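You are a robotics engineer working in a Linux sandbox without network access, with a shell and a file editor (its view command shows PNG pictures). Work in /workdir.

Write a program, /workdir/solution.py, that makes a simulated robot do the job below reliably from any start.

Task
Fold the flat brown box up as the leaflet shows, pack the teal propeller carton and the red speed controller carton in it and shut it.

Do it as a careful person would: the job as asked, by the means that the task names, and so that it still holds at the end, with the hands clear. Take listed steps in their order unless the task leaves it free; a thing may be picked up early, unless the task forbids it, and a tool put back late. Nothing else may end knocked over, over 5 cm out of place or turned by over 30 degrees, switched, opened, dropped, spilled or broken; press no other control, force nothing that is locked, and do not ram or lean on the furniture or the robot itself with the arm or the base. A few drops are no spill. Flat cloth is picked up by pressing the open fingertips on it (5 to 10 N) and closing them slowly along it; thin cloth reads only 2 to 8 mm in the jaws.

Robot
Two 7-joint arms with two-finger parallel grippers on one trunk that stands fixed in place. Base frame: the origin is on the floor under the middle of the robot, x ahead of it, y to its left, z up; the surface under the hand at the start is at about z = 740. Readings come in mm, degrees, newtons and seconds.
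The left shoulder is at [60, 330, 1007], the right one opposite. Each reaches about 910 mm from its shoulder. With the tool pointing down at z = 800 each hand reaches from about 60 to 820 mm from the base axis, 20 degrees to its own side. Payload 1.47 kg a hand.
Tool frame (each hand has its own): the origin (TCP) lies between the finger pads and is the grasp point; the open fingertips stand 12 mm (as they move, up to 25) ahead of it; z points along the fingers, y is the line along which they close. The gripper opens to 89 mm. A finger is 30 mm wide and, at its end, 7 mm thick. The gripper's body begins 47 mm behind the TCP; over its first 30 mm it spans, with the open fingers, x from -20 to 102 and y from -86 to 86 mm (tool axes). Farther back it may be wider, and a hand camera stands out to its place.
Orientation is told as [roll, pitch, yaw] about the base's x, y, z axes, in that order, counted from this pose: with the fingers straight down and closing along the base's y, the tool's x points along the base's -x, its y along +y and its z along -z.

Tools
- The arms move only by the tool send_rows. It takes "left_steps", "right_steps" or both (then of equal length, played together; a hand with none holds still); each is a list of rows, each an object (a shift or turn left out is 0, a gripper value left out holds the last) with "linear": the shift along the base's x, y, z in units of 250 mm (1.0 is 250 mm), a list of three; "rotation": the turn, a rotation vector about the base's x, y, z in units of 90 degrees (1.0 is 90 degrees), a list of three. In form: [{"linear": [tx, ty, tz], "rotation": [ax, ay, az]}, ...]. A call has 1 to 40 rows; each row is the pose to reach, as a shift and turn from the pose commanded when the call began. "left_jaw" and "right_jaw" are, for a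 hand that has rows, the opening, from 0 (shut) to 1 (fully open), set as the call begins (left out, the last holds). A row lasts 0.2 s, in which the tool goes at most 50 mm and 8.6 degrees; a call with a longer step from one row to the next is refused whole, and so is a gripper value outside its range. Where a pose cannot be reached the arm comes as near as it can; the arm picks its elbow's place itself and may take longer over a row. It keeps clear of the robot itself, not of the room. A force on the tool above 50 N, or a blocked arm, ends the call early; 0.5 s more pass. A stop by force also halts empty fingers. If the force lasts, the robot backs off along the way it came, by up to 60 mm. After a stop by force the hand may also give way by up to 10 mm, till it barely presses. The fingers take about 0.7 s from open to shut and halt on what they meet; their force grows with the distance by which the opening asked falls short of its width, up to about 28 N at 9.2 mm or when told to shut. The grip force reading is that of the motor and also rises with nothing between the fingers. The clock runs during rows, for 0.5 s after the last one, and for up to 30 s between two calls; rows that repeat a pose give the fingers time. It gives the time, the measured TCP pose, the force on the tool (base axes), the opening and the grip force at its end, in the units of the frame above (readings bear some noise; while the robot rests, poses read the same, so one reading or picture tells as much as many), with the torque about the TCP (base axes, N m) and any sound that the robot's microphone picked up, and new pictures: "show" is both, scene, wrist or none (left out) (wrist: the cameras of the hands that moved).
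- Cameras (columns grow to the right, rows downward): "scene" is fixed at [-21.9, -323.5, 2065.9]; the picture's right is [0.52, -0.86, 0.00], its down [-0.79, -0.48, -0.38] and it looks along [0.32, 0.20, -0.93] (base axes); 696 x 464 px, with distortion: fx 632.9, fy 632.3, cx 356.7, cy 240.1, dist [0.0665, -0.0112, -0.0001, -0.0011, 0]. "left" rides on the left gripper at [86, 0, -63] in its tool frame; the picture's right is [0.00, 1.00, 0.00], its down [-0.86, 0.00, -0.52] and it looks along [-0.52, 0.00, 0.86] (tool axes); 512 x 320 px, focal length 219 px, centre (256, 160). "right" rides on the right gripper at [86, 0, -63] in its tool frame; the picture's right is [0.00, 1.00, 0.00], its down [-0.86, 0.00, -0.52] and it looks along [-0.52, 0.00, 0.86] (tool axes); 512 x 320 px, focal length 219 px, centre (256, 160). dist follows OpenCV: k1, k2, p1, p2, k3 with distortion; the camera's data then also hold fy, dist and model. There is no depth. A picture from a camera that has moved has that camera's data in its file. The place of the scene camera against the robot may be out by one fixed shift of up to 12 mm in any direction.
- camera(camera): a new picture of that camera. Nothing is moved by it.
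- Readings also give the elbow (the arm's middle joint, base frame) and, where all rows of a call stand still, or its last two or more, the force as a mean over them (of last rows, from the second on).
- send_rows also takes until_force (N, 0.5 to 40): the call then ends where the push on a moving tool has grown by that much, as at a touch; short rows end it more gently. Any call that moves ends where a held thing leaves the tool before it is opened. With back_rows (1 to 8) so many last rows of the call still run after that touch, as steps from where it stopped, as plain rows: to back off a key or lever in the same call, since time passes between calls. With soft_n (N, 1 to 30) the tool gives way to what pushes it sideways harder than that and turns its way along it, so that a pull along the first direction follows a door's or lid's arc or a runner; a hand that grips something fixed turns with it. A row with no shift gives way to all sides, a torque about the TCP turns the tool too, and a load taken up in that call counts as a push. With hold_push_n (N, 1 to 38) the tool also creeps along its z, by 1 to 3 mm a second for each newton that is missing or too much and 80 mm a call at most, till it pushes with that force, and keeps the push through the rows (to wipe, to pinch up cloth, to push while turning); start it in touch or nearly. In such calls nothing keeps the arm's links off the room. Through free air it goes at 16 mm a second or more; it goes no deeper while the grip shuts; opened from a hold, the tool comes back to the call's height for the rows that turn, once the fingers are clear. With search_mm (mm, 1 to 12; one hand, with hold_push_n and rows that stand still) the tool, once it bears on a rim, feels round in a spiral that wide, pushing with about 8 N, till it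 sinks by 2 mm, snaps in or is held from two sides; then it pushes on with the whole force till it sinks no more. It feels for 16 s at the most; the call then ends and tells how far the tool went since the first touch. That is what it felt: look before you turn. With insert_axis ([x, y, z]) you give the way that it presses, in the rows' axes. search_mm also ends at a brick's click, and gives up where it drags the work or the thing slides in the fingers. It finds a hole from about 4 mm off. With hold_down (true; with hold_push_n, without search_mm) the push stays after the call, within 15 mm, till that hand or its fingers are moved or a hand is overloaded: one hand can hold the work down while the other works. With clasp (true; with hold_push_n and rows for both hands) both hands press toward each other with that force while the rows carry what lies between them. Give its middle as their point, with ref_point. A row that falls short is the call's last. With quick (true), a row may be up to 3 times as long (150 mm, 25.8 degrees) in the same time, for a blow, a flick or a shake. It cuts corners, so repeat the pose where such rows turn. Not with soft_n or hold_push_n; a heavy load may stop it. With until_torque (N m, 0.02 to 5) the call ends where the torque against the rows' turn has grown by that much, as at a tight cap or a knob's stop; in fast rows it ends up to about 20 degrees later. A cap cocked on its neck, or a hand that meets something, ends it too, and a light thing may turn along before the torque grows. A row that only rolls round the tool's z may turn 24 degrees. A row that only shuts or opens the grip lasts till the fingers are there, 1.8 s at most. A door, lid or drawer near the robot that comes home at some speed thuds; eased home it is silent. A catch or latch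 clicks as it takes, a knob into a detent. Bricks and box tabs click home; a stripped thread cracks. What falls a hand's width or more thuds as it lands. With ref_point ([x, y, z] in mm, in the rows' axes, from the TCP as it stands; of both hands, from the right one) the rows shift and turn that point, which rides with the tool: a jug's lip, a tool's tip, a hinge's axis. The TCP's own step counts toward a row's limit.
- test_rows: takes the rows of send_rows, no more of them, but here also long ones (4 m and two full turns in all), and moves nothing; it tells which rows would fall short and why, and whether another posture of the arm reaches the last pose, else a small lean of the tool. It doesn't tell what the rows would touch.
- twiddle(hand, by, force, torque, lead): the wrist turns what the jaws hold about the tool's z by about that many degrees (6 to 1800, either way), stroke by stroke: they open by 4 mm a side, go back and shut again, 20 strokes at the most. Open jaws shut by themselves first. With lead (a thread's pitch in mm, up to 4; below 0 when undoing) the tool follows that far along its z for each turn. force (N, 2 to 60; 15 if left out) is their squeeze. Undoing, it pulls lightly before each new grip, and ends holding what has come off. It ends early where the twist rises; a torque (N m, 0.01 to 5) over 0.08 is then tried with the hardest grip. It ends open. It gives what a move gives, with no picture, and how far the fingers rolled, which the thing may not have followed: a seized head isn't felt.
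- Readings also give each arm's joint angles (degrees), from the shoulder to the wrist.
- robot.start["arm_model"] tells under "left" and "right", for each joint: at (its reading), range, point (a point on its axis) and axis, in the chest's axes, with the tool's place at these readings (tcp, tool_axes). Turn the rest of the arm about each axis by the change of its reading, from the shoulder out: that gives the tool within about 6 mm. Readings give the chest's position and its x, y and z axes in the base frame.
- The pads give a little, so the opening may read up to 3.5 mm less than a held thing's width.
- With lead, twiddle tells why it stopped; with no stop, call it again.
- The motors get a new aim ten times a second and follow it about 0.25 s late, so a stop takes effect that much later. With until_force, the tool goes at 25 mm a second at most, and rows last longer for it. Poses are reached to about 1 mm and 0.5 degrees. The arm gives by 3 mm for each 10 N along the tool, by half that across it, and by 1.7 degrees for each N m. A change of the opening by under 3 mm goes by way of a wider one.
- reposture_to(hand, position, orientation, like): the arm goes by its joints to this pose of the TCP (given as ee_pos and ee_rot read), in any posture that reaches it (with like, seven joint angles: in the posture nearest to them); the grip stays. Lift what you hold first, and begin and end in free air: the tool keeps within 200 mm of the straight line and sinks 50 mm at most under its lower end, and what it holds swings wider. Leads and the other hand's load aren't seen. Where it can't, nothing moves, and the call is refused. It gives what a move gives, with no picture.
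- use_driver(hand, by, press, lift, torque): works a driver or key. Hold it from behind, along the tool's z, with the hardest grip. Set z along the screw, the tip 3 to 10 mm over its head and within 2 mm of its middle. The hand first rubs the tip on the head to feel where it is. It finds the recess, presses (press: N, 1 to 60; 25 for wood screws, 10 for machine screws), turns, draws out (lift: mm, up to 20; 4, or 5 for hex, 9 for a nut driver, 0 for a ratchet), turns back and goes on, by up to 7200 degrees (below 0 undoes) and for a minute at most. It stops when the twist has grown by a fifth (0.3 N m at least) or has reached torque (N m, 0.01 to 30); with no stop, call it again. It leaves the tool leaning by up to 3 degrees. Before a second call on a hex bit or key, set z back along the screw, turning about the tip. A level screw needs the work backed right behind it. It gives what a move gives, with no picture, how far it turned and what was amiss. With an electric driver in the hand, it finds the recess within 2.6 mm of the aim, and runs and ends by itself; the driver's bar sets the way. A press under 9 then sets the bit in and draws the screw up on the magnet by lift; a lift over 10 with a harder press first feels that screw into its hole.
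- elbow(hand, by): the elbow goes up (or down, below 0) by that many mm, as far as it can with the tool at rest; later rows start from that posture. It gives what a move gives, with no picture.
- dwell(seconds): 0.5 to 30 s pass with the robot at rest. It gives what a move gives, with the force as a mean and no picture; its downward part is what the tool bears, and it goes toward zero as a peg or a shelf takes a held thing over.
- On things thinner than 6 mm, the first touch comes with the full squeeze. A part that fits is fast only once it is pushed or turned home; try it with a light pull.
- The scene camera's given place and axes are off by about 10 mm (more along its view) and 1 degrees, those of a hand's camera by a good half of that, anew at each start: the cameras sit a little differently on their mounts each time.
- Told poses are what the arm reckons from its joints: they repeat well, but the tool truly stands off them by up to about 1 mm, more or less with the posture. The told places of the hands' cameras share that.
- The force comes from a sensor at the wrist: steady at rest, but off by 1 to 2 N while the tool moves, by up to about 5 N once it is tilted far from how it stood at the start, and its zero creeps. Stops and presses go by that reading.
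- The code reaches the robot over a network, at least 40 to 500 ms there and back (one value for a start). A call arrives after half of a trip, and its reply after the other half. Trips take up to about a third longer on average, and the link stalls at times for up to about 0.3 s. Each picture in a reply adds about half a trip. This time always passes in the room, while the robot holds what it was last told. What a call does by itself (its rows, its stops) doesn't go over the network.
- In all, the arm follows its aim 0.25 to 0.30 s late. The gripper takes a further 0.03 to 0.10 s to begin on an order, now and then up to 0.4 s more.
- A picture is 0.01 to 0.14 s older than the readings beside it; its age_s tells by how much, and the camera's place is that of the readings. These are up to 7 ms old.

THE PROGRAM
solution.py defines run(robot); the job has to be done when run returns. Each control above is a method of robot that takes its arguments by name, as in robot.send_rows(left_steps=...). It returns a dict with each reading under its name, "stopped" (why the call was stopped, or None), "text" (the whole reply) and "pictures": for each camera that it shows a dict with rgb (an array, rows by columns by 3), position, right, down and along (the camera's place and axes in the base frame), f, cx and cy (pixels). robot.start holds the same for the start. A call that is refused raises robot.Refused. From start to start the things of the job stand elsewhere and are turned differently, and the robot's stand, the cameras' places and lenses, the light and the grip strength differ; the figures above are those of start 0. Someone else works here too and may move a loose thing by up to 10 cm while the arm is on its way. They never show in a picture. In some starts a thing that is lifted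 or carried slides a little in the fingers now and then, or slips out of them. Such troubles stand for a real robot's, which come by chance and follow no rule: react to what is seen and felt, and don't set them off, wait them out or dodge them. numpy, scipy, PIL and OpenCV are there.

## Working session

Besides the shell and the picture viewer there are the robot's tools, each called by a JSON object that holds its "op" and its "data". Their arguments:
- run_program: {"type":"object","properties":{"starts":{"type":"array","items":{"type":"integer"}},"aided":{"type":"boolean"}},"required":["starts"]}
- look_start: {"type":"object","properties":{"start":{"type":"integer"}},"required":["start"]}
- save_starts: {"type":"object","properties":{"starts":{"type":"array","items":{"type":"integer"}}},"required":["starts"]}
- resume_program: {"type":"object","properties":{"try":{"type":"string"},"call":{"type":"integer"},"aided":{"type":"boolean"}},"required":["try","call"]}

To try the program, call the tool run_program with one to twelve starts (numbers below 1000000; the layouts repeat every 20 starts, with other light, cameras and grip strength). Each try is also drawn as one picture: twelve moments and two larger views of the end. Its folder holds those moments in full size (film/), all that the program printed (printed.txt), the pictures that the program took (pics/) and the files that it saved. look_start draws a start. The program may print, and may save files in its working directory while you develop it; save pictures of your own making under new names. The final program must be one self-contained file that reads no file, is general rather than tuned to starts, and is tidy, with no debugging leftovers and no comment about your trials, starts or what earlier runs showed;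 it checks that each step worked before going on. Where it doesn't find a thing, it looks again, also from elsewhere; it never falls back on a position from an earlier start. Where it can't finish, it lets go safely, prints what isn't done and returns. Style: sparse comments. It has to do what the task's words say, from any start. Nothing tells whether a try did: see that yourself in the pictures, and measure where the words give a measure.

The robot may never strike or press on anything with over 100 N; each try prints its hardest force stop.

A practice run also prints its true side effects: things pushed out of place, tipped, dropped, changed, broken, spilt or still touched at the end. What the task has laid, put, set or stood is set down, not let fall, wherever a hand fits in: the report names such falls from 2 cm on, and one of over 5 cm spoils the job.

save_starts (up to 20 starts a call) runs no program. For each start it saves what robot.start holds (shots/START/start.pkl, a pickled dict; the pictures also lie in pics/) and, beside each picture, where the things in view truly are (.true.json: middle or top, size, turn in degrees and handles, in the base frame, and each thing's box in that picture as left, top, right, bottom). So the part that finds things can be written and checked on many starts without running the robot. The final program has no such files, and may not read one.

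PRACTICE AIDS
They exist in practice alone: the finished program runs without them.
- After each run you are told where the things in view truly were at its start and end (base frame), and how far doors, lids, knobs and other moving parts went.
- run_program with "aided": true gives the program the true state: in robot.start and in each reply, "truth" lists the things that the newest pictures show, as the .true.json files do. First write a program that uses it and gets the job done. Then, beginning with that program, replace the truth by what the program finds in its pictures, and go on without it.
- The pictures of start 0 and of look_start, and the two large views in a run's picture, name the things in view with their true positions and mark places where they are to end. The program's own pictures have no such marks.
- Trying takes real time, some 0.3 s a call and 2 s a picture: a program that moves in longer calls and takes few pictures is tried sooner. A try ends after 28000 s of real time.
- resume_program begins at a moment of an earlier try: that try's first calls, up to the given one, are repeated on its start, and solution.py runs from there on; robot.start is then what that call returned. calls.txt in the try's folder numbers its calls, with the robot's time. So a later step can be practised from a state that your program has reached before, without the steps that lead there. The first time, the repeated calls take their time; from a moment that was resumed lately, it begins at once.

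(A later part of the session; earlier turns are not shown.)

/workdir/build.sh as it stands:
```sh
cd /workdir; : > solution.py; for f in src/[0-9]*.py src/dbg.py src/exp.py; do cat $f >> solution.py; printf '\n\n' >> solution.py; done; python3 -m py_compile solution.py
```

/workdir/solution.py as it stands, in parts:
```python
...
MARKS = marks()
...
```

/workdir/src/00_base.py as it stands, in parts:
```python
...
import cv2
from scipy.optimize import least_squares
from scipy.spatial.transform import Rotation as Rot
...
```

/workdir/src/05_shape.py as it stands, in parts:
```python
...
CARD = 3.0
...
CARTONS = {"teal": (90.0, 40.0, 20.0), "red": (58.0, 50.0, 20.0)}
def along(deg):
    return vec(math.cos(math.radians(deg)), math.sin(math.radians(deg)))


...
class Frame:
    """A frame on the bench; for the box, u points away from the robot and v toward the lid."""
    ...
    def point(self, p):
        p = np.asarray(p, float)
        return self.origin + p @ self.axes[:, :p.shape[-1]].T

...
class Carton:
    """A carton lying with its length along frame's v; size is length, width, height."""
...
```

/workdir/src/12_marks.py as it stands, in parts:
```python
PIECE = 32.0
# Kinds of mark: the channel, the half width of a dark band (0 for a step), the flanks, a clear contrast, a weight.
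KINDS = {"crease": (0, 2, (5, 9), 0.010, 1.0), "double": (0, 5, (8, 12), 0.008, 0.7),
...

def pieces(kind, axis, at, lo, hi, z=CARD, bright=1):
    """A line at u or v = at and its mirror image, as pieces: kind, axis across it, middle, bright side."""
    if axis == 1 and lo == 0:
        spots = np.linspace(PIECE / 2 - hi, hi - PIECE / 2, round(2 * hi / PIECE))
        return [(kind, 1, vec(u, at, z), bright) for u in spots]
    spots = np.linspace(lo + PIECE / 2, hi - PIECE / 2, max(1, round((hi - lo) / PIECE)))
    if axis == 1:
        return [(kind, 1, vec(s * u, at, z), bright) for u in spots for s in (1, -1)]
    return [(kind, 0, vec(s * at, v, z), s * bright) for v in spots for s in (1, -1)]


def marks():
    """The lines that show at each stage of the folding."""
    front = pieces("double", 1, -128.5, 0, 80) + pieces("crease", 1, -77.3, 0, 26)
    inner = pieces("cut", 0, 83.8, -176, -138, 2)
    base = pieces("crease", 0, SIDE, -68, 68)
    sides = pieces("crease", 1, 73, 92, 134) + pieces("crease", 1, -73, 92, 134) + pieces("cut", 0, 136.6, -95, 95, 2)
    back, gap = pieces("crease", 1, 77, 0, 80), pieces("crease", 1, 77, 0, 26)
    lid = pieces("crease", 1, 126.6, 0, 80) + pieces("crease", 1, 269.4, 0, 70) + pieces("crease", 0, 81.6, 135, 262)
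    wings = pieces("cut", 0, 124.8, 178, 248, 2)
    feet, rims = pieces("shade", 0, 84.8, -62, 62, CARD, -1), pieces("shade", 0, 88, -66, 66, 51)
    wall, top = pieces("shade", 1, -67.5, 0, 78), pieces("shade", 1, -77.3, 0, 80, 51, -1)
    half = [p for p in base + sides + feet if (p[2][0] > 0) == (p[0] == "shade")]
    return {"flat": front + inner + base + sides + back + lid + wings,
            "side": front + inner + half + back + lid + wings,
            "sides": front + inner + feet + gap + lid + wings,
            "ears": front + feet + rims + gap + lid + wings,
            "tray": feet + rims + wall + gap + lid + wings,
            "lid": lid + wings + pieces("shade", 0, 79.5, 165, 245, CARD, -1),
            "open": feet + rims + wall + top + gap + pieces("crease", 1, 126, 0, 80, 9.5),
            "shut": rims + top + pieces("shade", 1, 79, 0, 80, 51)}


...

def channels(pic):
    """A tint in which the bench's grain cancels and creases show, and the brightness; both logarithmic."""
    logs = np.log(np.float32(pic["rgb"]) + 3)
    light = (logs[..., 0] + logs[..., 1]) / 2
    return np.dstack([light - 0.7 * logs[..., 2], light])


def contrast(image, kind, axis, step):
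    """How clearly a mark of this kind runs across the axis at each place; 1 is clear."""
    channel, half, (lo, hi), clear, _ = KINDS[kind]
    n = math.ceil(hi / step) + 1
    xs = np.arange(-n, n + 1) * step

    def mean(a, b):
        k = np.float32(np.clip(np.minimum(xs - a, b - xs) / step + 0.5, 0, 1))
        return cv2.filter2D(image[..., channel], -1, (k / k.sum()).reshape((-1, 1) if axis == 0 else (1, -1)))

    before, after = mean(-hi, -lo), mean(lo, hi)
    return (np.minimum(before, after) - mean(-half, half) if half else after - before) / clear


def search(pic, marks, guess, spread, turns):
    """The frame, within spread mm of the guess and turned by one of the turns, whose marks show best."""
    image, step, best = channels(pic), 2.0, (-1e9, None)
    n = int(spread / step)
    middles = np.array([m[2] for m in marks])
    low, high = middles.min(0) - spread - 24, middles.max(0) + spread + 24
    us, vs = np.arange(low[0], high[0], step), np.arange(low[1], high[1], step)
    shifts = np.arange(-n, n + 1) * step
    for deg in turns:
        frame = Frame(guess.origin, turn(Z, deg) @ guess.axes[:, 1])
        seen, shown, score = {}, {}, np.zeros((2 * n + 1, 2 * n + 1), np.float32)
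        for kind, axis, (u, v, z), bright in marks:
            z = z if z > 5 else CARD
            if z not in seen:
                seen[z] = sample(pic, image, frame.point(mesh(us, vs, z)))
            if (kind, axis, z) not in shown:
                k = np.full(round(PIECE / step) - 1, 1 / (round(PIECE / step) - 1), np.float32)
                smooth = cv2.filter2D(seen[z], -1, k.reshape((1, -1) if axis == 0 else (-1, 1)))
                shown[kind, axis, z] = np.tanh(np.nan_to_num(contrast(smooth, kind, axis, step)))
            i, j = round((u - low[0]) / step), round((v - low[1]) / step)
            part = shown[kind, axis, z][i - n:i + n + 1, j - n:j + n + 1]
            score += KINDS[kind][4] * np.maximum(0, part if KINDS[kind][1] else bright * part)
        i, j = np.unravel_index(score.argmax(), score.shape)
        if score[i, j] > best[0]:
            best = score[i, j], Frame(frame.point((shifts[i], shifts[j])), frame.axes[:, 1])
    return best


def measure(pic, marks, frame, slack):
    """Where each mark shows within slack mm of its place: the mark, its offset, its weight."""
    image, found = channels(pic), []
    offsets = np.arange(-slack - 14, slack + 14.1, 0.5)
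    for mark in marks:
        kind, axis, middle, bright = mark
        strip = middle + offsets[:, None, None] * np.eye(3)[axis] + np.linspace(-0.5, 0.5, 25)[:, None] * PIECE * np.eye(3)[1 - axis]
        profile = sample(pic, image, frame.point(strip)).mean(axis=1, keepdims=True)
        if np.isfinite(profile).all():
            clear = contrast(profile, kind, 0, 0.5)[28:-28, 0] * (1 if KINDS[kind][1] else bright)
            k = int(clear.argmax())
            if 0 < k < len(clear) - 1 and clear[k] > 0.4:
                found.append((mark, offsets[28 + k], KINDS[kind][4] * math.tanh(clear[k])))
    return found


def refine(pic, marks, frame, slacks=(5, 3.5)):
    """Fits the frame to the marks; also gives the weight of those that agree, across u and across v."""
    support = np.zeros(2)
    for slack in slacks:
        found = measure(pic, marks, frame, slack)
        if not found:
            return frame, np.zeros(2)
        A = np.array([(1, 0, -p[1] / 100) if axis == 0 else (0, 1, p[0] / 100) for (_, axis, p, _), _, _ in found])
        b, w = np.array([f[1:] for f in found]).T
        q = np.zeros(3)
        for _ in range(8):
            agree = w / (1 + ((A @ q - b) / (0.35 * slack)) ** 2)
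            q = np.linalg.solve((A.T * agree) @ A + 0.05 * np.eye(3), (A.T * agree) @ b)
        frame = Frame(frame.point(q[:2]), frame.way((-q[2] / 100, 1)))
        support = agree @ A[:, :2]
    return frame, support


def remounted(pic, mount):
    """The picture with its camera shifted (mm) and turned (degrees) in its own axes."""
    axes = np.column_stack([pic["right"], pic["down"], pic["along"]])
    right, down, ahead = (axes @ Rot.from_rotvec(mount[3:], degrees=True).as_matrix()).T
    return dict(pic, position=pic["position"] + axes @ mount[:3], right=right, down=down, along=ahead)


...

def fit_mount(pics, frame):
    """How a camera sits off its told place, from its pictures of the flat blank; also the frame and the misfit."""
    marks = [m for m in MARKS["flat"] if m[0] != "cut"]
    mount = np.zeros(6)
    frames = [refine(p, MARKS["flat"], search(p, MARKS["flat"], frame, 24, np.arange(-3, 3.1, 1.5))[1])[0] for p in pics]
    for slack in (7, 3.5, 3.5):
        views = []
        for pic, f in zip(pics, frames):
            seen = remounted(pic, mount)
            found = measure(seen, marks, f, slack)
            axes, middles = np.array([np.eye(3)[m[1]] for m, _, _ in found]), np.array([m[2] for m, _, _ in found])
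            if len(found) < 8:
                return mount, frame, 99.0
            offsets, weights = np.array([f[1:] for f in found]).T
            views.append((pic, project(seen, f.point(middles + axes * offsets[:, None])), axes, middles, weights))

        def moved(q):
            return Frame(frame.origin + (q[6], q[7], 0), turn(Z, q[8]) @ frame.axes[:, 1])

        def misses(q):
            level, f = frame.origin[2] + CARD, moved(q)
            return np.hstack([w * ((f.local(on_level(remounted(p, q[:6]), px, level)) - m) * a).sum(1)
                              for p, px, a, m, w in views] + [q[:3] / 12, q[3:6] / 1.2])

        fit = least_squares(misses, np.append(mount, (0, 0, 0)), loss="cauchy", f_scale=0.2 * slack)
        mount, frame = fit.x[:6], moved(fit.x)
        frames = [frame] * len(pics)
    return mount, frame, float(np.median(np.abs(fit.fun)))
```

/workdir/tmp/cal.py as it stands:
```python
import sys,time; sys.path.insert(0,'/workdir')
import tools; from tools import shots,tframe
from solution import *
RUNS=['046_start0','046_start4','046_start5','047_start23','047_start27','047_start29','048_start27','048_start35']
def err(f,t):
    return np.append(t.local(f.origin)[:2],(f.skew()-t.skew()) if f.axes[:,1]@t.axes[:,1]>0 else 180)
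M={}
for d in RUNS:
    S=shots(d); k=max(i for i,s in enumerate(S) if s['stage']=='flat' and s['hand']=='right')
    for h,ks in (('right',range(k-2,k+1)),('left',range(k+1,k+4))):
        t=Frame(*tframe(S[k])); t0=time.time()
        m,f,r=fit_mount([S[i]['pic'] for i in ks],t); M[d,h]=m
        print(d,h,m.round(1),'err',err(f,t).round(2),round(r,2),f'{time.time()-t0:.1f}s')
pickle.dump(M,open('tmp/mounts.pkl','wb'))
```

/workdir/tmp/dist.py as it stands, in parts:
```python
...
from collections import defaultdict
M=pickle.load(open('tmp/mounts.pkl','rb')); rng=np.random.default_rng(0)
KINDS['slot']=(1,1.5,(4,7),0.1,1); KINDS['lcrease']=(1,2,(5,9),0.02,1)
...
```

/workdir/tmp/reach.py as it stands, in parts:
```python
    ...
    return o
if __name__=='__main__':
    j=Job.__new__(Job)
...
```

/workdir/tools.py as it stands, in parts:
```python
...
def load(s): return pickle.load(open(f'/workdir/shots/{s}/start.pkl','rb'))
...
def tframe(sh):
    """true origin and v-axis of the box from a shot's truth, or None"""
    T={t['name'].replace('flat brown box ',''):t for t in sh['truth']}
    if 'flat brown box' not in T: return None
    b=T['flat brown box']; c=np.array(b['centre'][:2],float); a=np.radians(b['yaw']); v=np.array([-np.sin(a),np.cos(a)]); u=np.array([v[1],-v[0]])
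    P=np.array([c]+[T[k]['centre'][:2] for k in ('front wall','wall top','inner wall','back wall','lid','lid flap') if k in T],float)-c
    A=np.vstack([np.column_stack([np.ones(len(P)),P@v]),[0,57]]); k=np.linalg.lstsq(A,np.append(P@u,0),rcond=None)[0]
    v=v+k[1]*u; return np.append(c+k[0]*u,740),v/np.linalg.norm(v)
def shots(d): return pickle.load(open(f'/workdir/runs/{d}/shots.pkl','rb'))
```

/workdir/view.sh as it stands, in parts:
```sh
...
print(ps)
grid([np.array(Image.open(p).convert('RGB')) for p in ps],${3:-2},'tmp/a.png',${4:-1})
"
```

```bash
cd /workdir; python3 - <<'E'
p='src/12_marks.py'; s=open(p).read()
a=s.index("# Kinds of mark"); b=s.index("def pieces")
s=s[:a]+'''# Kinds of mark: the channel, the half width of a dark band (0 for a step), the flanks, the usual contrast, a weight.
KINDS = {"crease": (0, 2, (5, 9), 0.026, 1.0), "double": (0, 5, (8, 12), 0.023, 0.8), "slot": (1, 1.5, (4, 7), 0.3, 0.8),
         "cut": (0, 0, (1, 7), 0.04, 0.4), "foot": (1, 0, (1, 4), 0.45, 0.7), "rim": (1, 0, (1, 4), 0.3, 0.5)}


'''+s[b:]
s=s.replace('''feet, rims = pieces("shade", 0, 84.8, -62, 62, CARD, -1), pieces("shade", 0, 88, -66, 66, 51)''','''feet, rims = pieces("foot", 0, 84.8, -62, 62, CARD, -1), pieces("rim", 0, 88, -66, 66, 51)''')
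s=s.replace('''pieces("shade", 1, -67.5, 0, 78), pieces("shade", 1, -77.3, 0, 80, 51, -1)''','''pieces("foot", 1, -67.8, 0, 78), pieces("rim", 1, -77.3, 0, 80, 51, -1)''')
s=s.replace('(p[0] == "shade")','(p[0] == "foot")').replace('pieces("shade", 0, 79.5','pieces("foot", 0, 79.5').replace('pieces("shade", 1, 79,','pieces("rim", 1, 79,')
s=s.replace('''inner = pieces("cut", 0, 83.8, -176, -138, 2)''','''inner = pieces("cut", 0, 83.8, -176, -138, 2) + pieces("slot", 1, -70.5, 31, 63)''')
s=s.replace('''"""How clearly a mark of this kind runs across the axis at each place; 1 is clear."""
    channel, half, (lo, hi), clear, _''','''"""The contrast of a mark of this kind across the axis at each place, as a part of the usual one."""
    channel, half, (lo, hi), usual, _''').replace("else after - before) / clear","else after - before) / usual")
s=s.replace('''def search(''','''def clarity(contrasts):
    return np.clip(2 * contrasts - 0.5, 0, 1)


def search(''')
s=s.replace('''            if (kind, axis, z) not in shown:''','''            key = kind, axis, z, 1 if KINDS[kind][1] else bright
            if key not in shown:''')
s=s.replace('''shown[kind, axis, z] = np.tanh(np.nan_to_num(contrast(smooth, kind, axis, step)))''','''shown[key] = KINDS[kind][4] * clarity(key[3] * np.nan_to_num(contrast(smooth, kind, axis, step)))''')
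s=s.replace('''            part = shown[kind, axis, z][i - n:i + n + 1, j - n:j + n + 1]
            score += KINDS[kind][4] * np.maximum(0, part if KINDS[kind][1] else bright * part)
''','''            score += shown[key][i - n:i + n + 1, j - n:j + n + 1]
''')
s=s.replace("clear[k] > 0.4:","clear[k] > 0.3:").replace("math.tanh(clear[k])","clarity(clear[k])")
s=s.replace('''if m[0] != "cut"]''','''if m[0] in ("crease", "double")]''')
open(p,'w').write(s)
E
sh build.sh; python3 tmp/cal.py >/dev/null; time python3 tmp/trk.py; python3 tmp/bias.py flat,side,sides | grep -E "slot|cut"
```

```text
BAD tray L 046_start0 28 [-1.5 -0.1 -1.8 24.8 17.7  8.5 10.1  0.7]
BAD open L 046_start0 29 [-12.9   0.5  -1.5  14.9  13.8   2.5   6.9   0.5]
BAD open M 046_start0 36 [-0.1 -1.4 -1.8 20.5 11.9  6.3  9.7  0.6]
BAD open M 046_start0 37 [-0.  -1.6 -2.  20.6 12.1  6.4 10.3  0.6]
BAD ears F 046_start4 22 [ -1.  -49.3  -0.1  14.3  13.8   4.5   5.3   0.7]
BAD open L 046_start4 37 [15.5 -1.   0.2 13.8 14.1  1.6  7.   0.5]
BAD open L 046_start4 38 [-1.000e-01  1.345e+02 -1.000e-01  1.200e+01  1.250e+01  3.600e+00
  5.200e+00  5.000e-01]
BAD side F 046_start5 15 [-4.7 -2.2  2.8 14.8 11.6  5.2  4.7  0.5]
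BAD ears F 046_start5 25 [-165.    51.3  -15.9   15.2   11.9    5.4    4.2    0.8]
BAD open L 046_start5 29 [ 6.9 -0.8 -0.2 14.9 12.1  2.6  6.   0.5]
BAD lid L 046_start5 31 [ 0.  -3.2 -0.8 14.  10.6  6.6  3.9  0.2]
BAD open L 046_start5 40 [ 0.8 -3.1 -0.1 19.5 14.5  6.3  8.2  0.5]
BAD lid L 047_start23 38 [ 1.9 -5.7 -3.1 12.5 11.8  3.7  2.4  0.2]
BAD ears F 047_start29 23 [ 3.  -0.5  0.6 17.2 15.1  6.2  6.3  0.7]
('flat', 'F') 18 mean [0.2 0.2 0.3] sd [0.7 0.9 0.4] score 17.8..32.8 false max 21.1 ratio min 1.24 sup min [6.9 6.4] 0.5s
('side', 'F') 8 mean [ 0.1 -0.2  0.4] sd [1.9 0.9 1. ] score 14.8..28.1 false max 18.5 ratio min 1.18 sup min [4.4 4.7] 0.5s
('sides', 'F') 23 mean [0.4 0.1 0.2] sd [1.  1.  0.5] score 14.5..24.1 false max 17.5 ratio min 1.15 sup min [4.8 4.9] 0.5s
('sides', 'L') 24 mean [-0.6 -0.2 -0.5] sd [0.7 0.6 0.5] score 21.1..30.0 false max 18.5 ratio min 1.25 sup min [9.8 5.4] 0.5s
('ears', 'F') 22 mean [ 0.7 -0.4  0.3] sd [1.  1.2 0.3] score 14.7..21.3 false max 17.6 ratio min 1.09 sup min [5.9 3.3] 0.8s
('tray', 'L') 21 mean [-0.7 -0.3 -0.4] sd [0.6 0.8 0.6] score 23.8..31.3 false max 19.6 ratio min 1.23 sup min [8.5 8. ] 0.6s
('open', 'L') 18 mean [-0.  -0.9 -0.5] sd [2.  1.2 0.5] score 14.9..19.8 false max 15.6 ratio min 1.12 sup min [2.6 6. ] 0.5s
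('lid', 'L') 28 mean [-0.5 -1.6 -0.4] sd [1.2 1.3 0.9] score 12.5..19.6 false max 15.8 ratio min 1.06 sup min [3.7 2.4] 0.2s
('open', 'M') 28 mean [ 0.3 -0.  -0.6] sd [0.5 1.  0.7] score 17.4..22.2 false max 14.8 ratio min 1.33 sup min [3.7 7.2] 0.5s
('flat', 'L') 6 mean [-1.4  0.4  0.1] sd [0.2 0.3 0.2] score 28.0..40.8 false max 23.1 ratio min 1.46 sup min [10.6 13.5] 0.5s
('side', 'L') 3 mean [-1.3  0.5  0.3] sd [0.4 0.3 0.1] score 27.7..33.0 false max 19.7 ratio min 1.48 sup min [ 9.6 13.4] 0.5s
cut 0 83.8 2.0  195 med 0.0 iqr 1.0 mean 0.02 w 0.91
cut 0 124.8 2.0  318 med 0.0 iqr 1.5 mean 0.19 w 0.95
cut 0 136.6 2.0  421 med 0.0 iqr 1.5 mean 0.18 w 0.92
slot 1 -70.5 3.0  232 med 0.5 iqr 1.5 mean 0.34 w 0.90
real	1m45.668s
user	3m0.161s
sys	0m12.721s
```

```bash
cd /workdir; cat > src/10_eyes.py <<'E'
def project(pic, points):
    d = np.asarray(points, float) - pic["position"]
    seen = d @ np.column_stack([pic["right"], pic["down"], pic["along"]])
    return seen[..., :2] / np.maximum(seen[..., 2:], 1e-3) * pic["f"] + (pic["cx"], pic["cy"])


def on_level(pic, pixels, z):
    offsets = (np.asarray(pixels) - (pic["cx"], pic["cy"])) / pic["f"]
    rays = offsets @ np.array([pic["right"], pic["down"]]) + pic["along"]
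    return pic["position"] + rays * ((z - pic["position"][2]) / rays[..., 2])[..., None]


def sample(pic, image, points):
    """The image's values where the picture shows these points; NaN outside of it."""
    return cv2.remap(image, np.float32(project(pic, points)), None, cv2.INTER_LINEAR, borderValue=(np.nan,) * 4)


def mesh(xs, ys, z):
    return np.stack(np.broadcast_arrays(xs[:, None], ys[None, :], z), -1)


def remounted(pic, mount):
    """The picture with its camera shifted (mm) and turned (degrees) in its own axes."""
    axes = np.column_stack([pic["right"], pic["down"], pic["along"]])
    right, down, ahead = (axes @ Rot.from_rotvec(mount[3:], degrees=True).as_matrix()).T
    return dict(pic, position=pic["position"] + axes @ mount[:3], right=right, down=down, along=ahead)


def colours(pic):
    """Redness, yellowness and brightness, logarithmic and counted from those of the wood and card."""
    r, g, b = np.log(cv2.GaussianBlur(np.float32(pic["rgb"]), (0, 0), 0.8) + 3).transpose(2, 0, 1)
    planes = np.array([r - g, g - b, (r + g) / 2])
    warm = planes[1] > np.percentile(planes[1], 60) - 0.2
    wood = warm & (planes[0] < 0.6) & (planes[2] > np.percentile(planes[2], 45))
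    return planes - np.median(planes[:, wood if wood.any() else warm], axis=1)[:, None, None]


def bench_edge(pics, table):
    """The x at which the bench's warm, bright wood begins."""
    xs, cuts = np.arange(130.0, 620), []
    for pic, ys in zip(pics, (np.arange(0.0, 350, 3), np.arange(-350.0, 0, 3))):
        rgb = np.float32(pic["rgb"])
        cuts.append(np.nan_to_num(sample(pic, 2 * rgb[..., 0] - rgb[..., 2], mesh(xs, ys, table))))
    profile = np.median(np.hstack(cuts), axis=1)
    rise = [profile[i + 5:i + 70].min() - profile[i - 5] for i in range(5, len(xs) - 70)]
    i = int(np.argmax(rise)) + 5
    near = np.arange(max(i - 8, 2), i + 9)
    return xs[near[np.argmax(profile[near + 2] - profile[near - 2])]]


def clutter(pics, edge, table):
    """Points of the big things on the bench: of the white leaflet, and of whatever else is not wood."""
    points = mesh(np.arange(edge + 220, edge + 520, 5), np.arange(-320.0, 640, 5), table)
    white, bright = np.zeros((2, *points.shape[:2]), np.uint8)
    for pic in pics:
        red, yellow, light = (sample(pic, plane, points) for plane in colours(pic))
        white |= (yellow < -0.2) & (np.abs(red) < 0.3) & (light > -0.4)
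        bright |= (red > 0.35) & (yellow > 0.1) & (light > -0.6)
    found = []
    for mask in (white, bright):
        _, labels, stats, _ = cv2.connectedComponentsWithStats(cv2.morphologyEx(mask, cv2.MORPH_OPEN, np.ones((2, 2))))
        found.append(points[(labels > 0) & (stats[labels, cv2.CC_STAT_WIDTH] > 28)])
    return found


def paint(pic, name):
    """Masks of a carton's colour, of what may be glare or print on it, and of the wood."""
    red, yellow, light = colours(pic)
    own = (red < -0.55) if name == "teal" else (red > 0.4) & (yellow < -0.15)
    pale = (yellow < -0.22) & (light > -0.5)
    return own & (light > -2.2), pale, (yellow > -0.2) & (np.abs(red) < 0.4)


def blobs(pic, name, level):
    """The patches of a carton's colour that are big enough, the biggest first: middle and mask."""
    _, labels, stats, middles = cv2.connectedComponentsWithStats(
        cv2.morphologyEx(np.uint8(paint(pic, name)[0]), cv2.MORPH_CLOSE, np.ones((3, 3))))
    found = []
    for k in range(1, len(stats)):
        middle = on_level(pic, middles[k], level + 15)
        depth = (middle - pic["position"]) @ pic["along"]
        area = stats[k, cv2.CC_STAT_AREA] * (depth / pic["f"]) ** 2
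        if depth > 0 and 400 < area < 12000:
            found.append((area, middle, labels == k))
    return [f[1:] for f in sorted(found, key=lambda f: -f[0])]


def fit_carton(pic, name, level, middle, patch):
    """The carton whose outline best covers the patch, and how well it does so (1 at best)."""
    own, pale, wood = paint(pic, name)
    gain = np.float32(np.where(own, 1.0, np.where(wood, -1.0, np.where(pale, 0.5, 0.0))))
    cube = np.array([(a, b, c) for a in (-0.5, 0.5) for b in (-0.5, 0.5) for c in (0, 1)])

    def placed(q, size):
        return Carton(Frame((middle[0] + q[0], middle[1] + q[1], level), along(q[2])), size)

    def cover(carton):
        length, width, height = carton.size
        hull = cv2.convexHull(np.int32(16 * project(pic, carton.frame.point(cube * (width, length, height)))))
        return cv2.fillConvexPoly(np.zeros(gain.shape, np.uint8), hull, 255, cv2.LINE_AA, 4)

    def loss(q, size):
        return -cv2.sumElems(cv2.multiply(gain, cover(placed(q, size)), dtype=cv2.CV_32F))[0]

    a, b, c = CARTONS[name]
    fits = []
    for size in ((a, b, c), (a, c, b), (b, c, a)):
        starts = sorted(((0, 0, deg) for deg in range(0, 180, 15)), key=lambda q: loss(q, size))
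        for q in starts[:2] + [(0, 0, starts[0][2] + 90)]:
            fit = minimize(loss, q, (size,), "Nelder-Mead",
                           options={"initial_simplex": np.vstack([q, q + 8 * np.eye(3)]), "xatol": 0.2, "fatol": 1e9})
            carton = placed(fit.x, size)
            inside = cover(carton) > 127
            match = min(1 - wood[inside].mean(), inside[patch].mean()) if inside.any() else 0
            fits.append((fit.fun * (1.05 if size[2] == c else 1), carton, match))
        if min(fits, key=lambda f: f[0])[2] > 0.93:
            break
    return min(fits, key=lambda f: f[0])[1:]
E
python3 - <<'E'
p='src/12_marks.py'; s=open(p).read()
a=s.index("def remounted"); b=s.index("def fit_mount"); s=s[:a]+s[b:]
a=s.index("def channels"); b=s.index("def contrast")
s=s[:a]+'''def channels(pic):
    """A tint in which the bench's grain cancels and creases show, and the brightness; NaN where it is not brown."""
    logs = np.log(np.float32(pic["rgb"]) + 3)
    light = (logs[..., 0] + logs[..., 1]) / 2
    image = np.dstack([light - 0.7 * logs[..., 2], light])
    red, yellow, _ = (cv2.blur(plane, (3, 3)) for plane in colours(pic))
    foreign = cv2.morphologyEx(np.uint8((yellow < -0.24) | (np.abs(red) > 0.5)), cv2.MORPH_OPEN, np.ones((5, 5)))
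    image[cv2.dilate(foreign, np.ones((5, 5))) > 0] = np.nan
    return image


'''+s[b:]
a=s.index("def measure"); b=s.index("def refine")
s=s[:a]+'''def measure(pic, marks, frame, slack):
    """Where each mark shows within slack mm of its place: the mark, its offset, its weight."""
    image, found = channels(pic), []
    offsets = np.arange(-slack - 14.0, slack + 15)
    grid = mesh(offsets, np.linspace(-PIECE / 2, PIECE / 2, 25), 0.0)
    for mark in marks:
        kind, axis, middle, bright = mark
        strip = middle + (grid if axis == 0 else grid[..., [1, 0, 2]])
        profile = sample(pic, image, frame.point(strip)).mean(axis=1, keepdims=True)
        c = contrast(profile, kind, 0, 1.0)[14:-14, 0] * (1 if KINDS[kind][1] else bright)
        k = int(np.nan_to_num(c).argmax())
        if 0 < k < len(c) - 1 and c[k] > 0.3 and c[k - 1] + c[k + 1] < 2 * c[k]:
            peak = k - slack + (c[k + 1] - c[k - 1]) / (4 * c[k] - 2 * c[k - 1] - 2 * c[k + 1])
            found.append((mark, peak, KINDS[kind][4] * clarity(c[k])))
    return found


'''+s[b:]
s=s.replace("slacks=(5, 3.5)","slacks=(6, 4)").replace("(0.35 * slack)","(0.3 * slack)").replace("for slack in (7, 3.5, 3.5):","for slack in (8, 4, 4):")
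open(p,'w').write(s)
E
sed -i 's/^from scipy.optimize import least_squares/from scipy.optimize import least_squares, minimize/' src/00_base.py; sh build.sh; python3 tmp/cal.py | sed 's/.*err/err/' | tr '\n' ' '; echo; time python3 tmp/trk.py
```

```text
err [ 0.83  0.95 -1.14] 0.31 0.4s err [0.22 1.29 0.07] 0.29 0.4s err [0.19 0.67 0.01] 0.26 0.4s err [-0.34  1.    0.34] 0.25 0.4s err [ 0.05 -1.02  0.02] 0.29 0.3s err [-1.32 -1.84  0.46] 0.31 0.3s err [ 1.06 -0.33 -0.8 ] 0.34 0.3s err [-0.89 -0.1   0.04] 0.37 0.3s err [-0.15  1.43 -0.08] 0.28 0.3s err [ 0.73 -0.11 -0.14] 0.31 0.3s err [ 1.13 -0.22 -0.61] 0.31 0.3s err [ 0.38 -1.45  0.8 ] 0.33 0.3s err [-0.11  1.01 -0.18] 0.27 0.3s err [ 0.51 -0.36 -0.12] 0.32 0.4s err [-1.    1.49  0.29] 0.33 0.4s err [-1.27  0.94  0.17] 0.32 0.4s 
BAD open L 046_start0 29 [-12.8   0.5  -1.3  14.3  12.    2.5   7.3   0.5]
BAD ears F 046_start4 22 [-72.4   3.3  -0.3  14.3  13.4   4.8   5.2   0.8]
BAD open L 046_start4 37 [ -0.8 134.7   0.2  11.8  11.8   3.2   4.9   0.5]
BAD open L 046_start4 38 [-0.000e+00  1.345e+02 -1.000e-01  1.180e+01  1.200e+01  3.300e+00
  5.000e+00  5.000e-01]
BAD ears F 046_start5 25 [-5.8 -2.5  3.6 12.7 12.   4.5  4.4  0.8]
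BAD open L 046_start5 29 [ 7.1 -0.9 -0.1 14.3 11.6  2.7  6.3  0.5]
BAD lid L 046_start5 31 [ 0.1 -3.6 -0.9 13.9 10.6  6.6  4.8  0.3]
BAD open L 046_start5 40 [ 0.9 -3.1 -0.1 17.4 12.6  6.1  6.3  0.6]
BAD lid L 047_start23 38 [ 3.5 -2.2 -1.1 12.8 11.7  4.2  4.7  0.3]
BAD open L 047_start23 46 [ 1.2 -3.1 -0.5 15.6 13.1  6.4  5.2  0.5]
BAD ears F 047_start29 23 [ 3.1 -0.6  0.5 17.3 15.5  6.3  6.8  0.8]
('flat', 'F') 18 mean [0.3 0.1 0.2] sd [0.7 0.9 0.5] score 18.2..33.1 false max 21.2 ratio min 1.30 sup min [6.8 6.5] 0.5s
('side', 'F') 8 mean [ 0.2 -0.3  0.4] sd [1.1 0.8 0.7] score 14.5..29.9 false max 17.8 ratio min 1.30 sup min [3.  5.2] 0.5s
('sides', 'F') 23 mean [0.4 0.  0.1] sd [1.  0.9 0.5] score 14.3..24.6 false max 17.8 ratio min 1.06 sup min [4.6 5.1] 0.5s
('sides', 'L') 24 mean [-0.6 -0.3 -0.5] sd [0.7 0.6 0.5] score 20.7..31.6 false max 18.4 ratio min 1.31 sup min [9.6 8.2] 0.5s
('ears', 'F') 23 mean [ 0.4 -0.5  0.4] sd [1.6 1.2 0.7] score 12.7..21.1 false max 18.0 ratio min 1.02 sup min [4.5 2.7] 0.8s
('tray', 'L') 21 mean [-0.7 -0.4 -0.4] sd [0.6 0.9 0.6] score 23.2..31.2 false max 19.0 ratio min 1.30 sup min [8.3 8.3] 0.7s
('open', 'L') 18 mean [ 0.2 -0.9 -0.4] sd [2.  1.2 0.5] score 14.3..18.7 false max 13.5 ratio min 1.14 sup min [2.6 5.2] 0.5s
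('lid', 'L') 28 mean [-0.4 -1.7 -0.4] sd [1.3 1.1 0.7] score 12.8..19.5 false max 16.5 ratio min 1.10 sup min [3.7 4.2] 0.3s
('open', 'M') 28 mean [ 0.4  0.1 -0.5] sd [0.5 0.9 0.6] score 17.5..22.2 false max 14.8 ratio min 1.29 sup min [4.4 7.6] 0.6s
('flat', 'L') 6 mean [-1.5  0.4  0.2] sd [0.2 0.3 0.1] score 27.9..41.1 false max 23.1 ratio min 1.48 sup min [11.1 14.2] 0.5s
('side', 'L') 3 mean [-1.4  0.5  0.4] sd [0.4 0.3 0. ] score 27.4..33.6 false max 19.8 ratio min 1.52 sup min [ 9.5 13.2] 0.5s
real	1m56.652s
user	3m10.822s
sys	0m19.689s
```

```bash
cd /workdir; cat > tmp/draw.py <<'E'
import sys,time; sys.path.insert(0,'/workdir')
import tools; from tools import shots,tframe,grid
from solution import *
def draw(pic,mk,f,label=''):
    im=pic['rgb'].copy(); im[np.isnan(channels(pic)[...,0])]=(60,60,160); im=cv2.resize(im,None,fx=1.5,fy=1.5,interpolation=cv2.INTER_CUBIC)
    got={id(m):(o,w) for m,o,w in measure(pic,mk,f,4)}
    for m in mk:
        e=np.eye(3)[1-m[1]]*12; a,b=np.clip((project(pic,f.point(np.array([m[2]-e,m[2]+e])))+0.17)*1.5,-3000,3000).round().astype(int)
        o,w=got.get(id(m),(9,0)); cv2.line(im,tuple(a),tuple(b),(0,255,0) if abs(o)<1.5 and w>.5*KINDS[m[0]][4] else (255,255,0) if w else (255,0,0),1)
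    cv2.putText(im,label,(5,20),0,0.7,(0,255,255),2); return im
if __name__=='__main__':
    M=pickle.load(open('tmp/mounts.pkl','rb')); ims=[]
    for d,i in (('046_start4',22),('046_start4',37),('047_start29',23),('047_start23',38)):
        sh=shots(d)[i]; t=Frame(*tframe(sh)); pic=remounted(sh['pic'],M[d,sh['hand']]); mk=MARKS[sh['stage']]
        ims.append(draw(pic,mk,t,f"{d} {i} {sh['stage']}"))
    grid(ims,2,'tmp/a.png')
E
python3 tmp/draw.py
```

```text
(no output)
```

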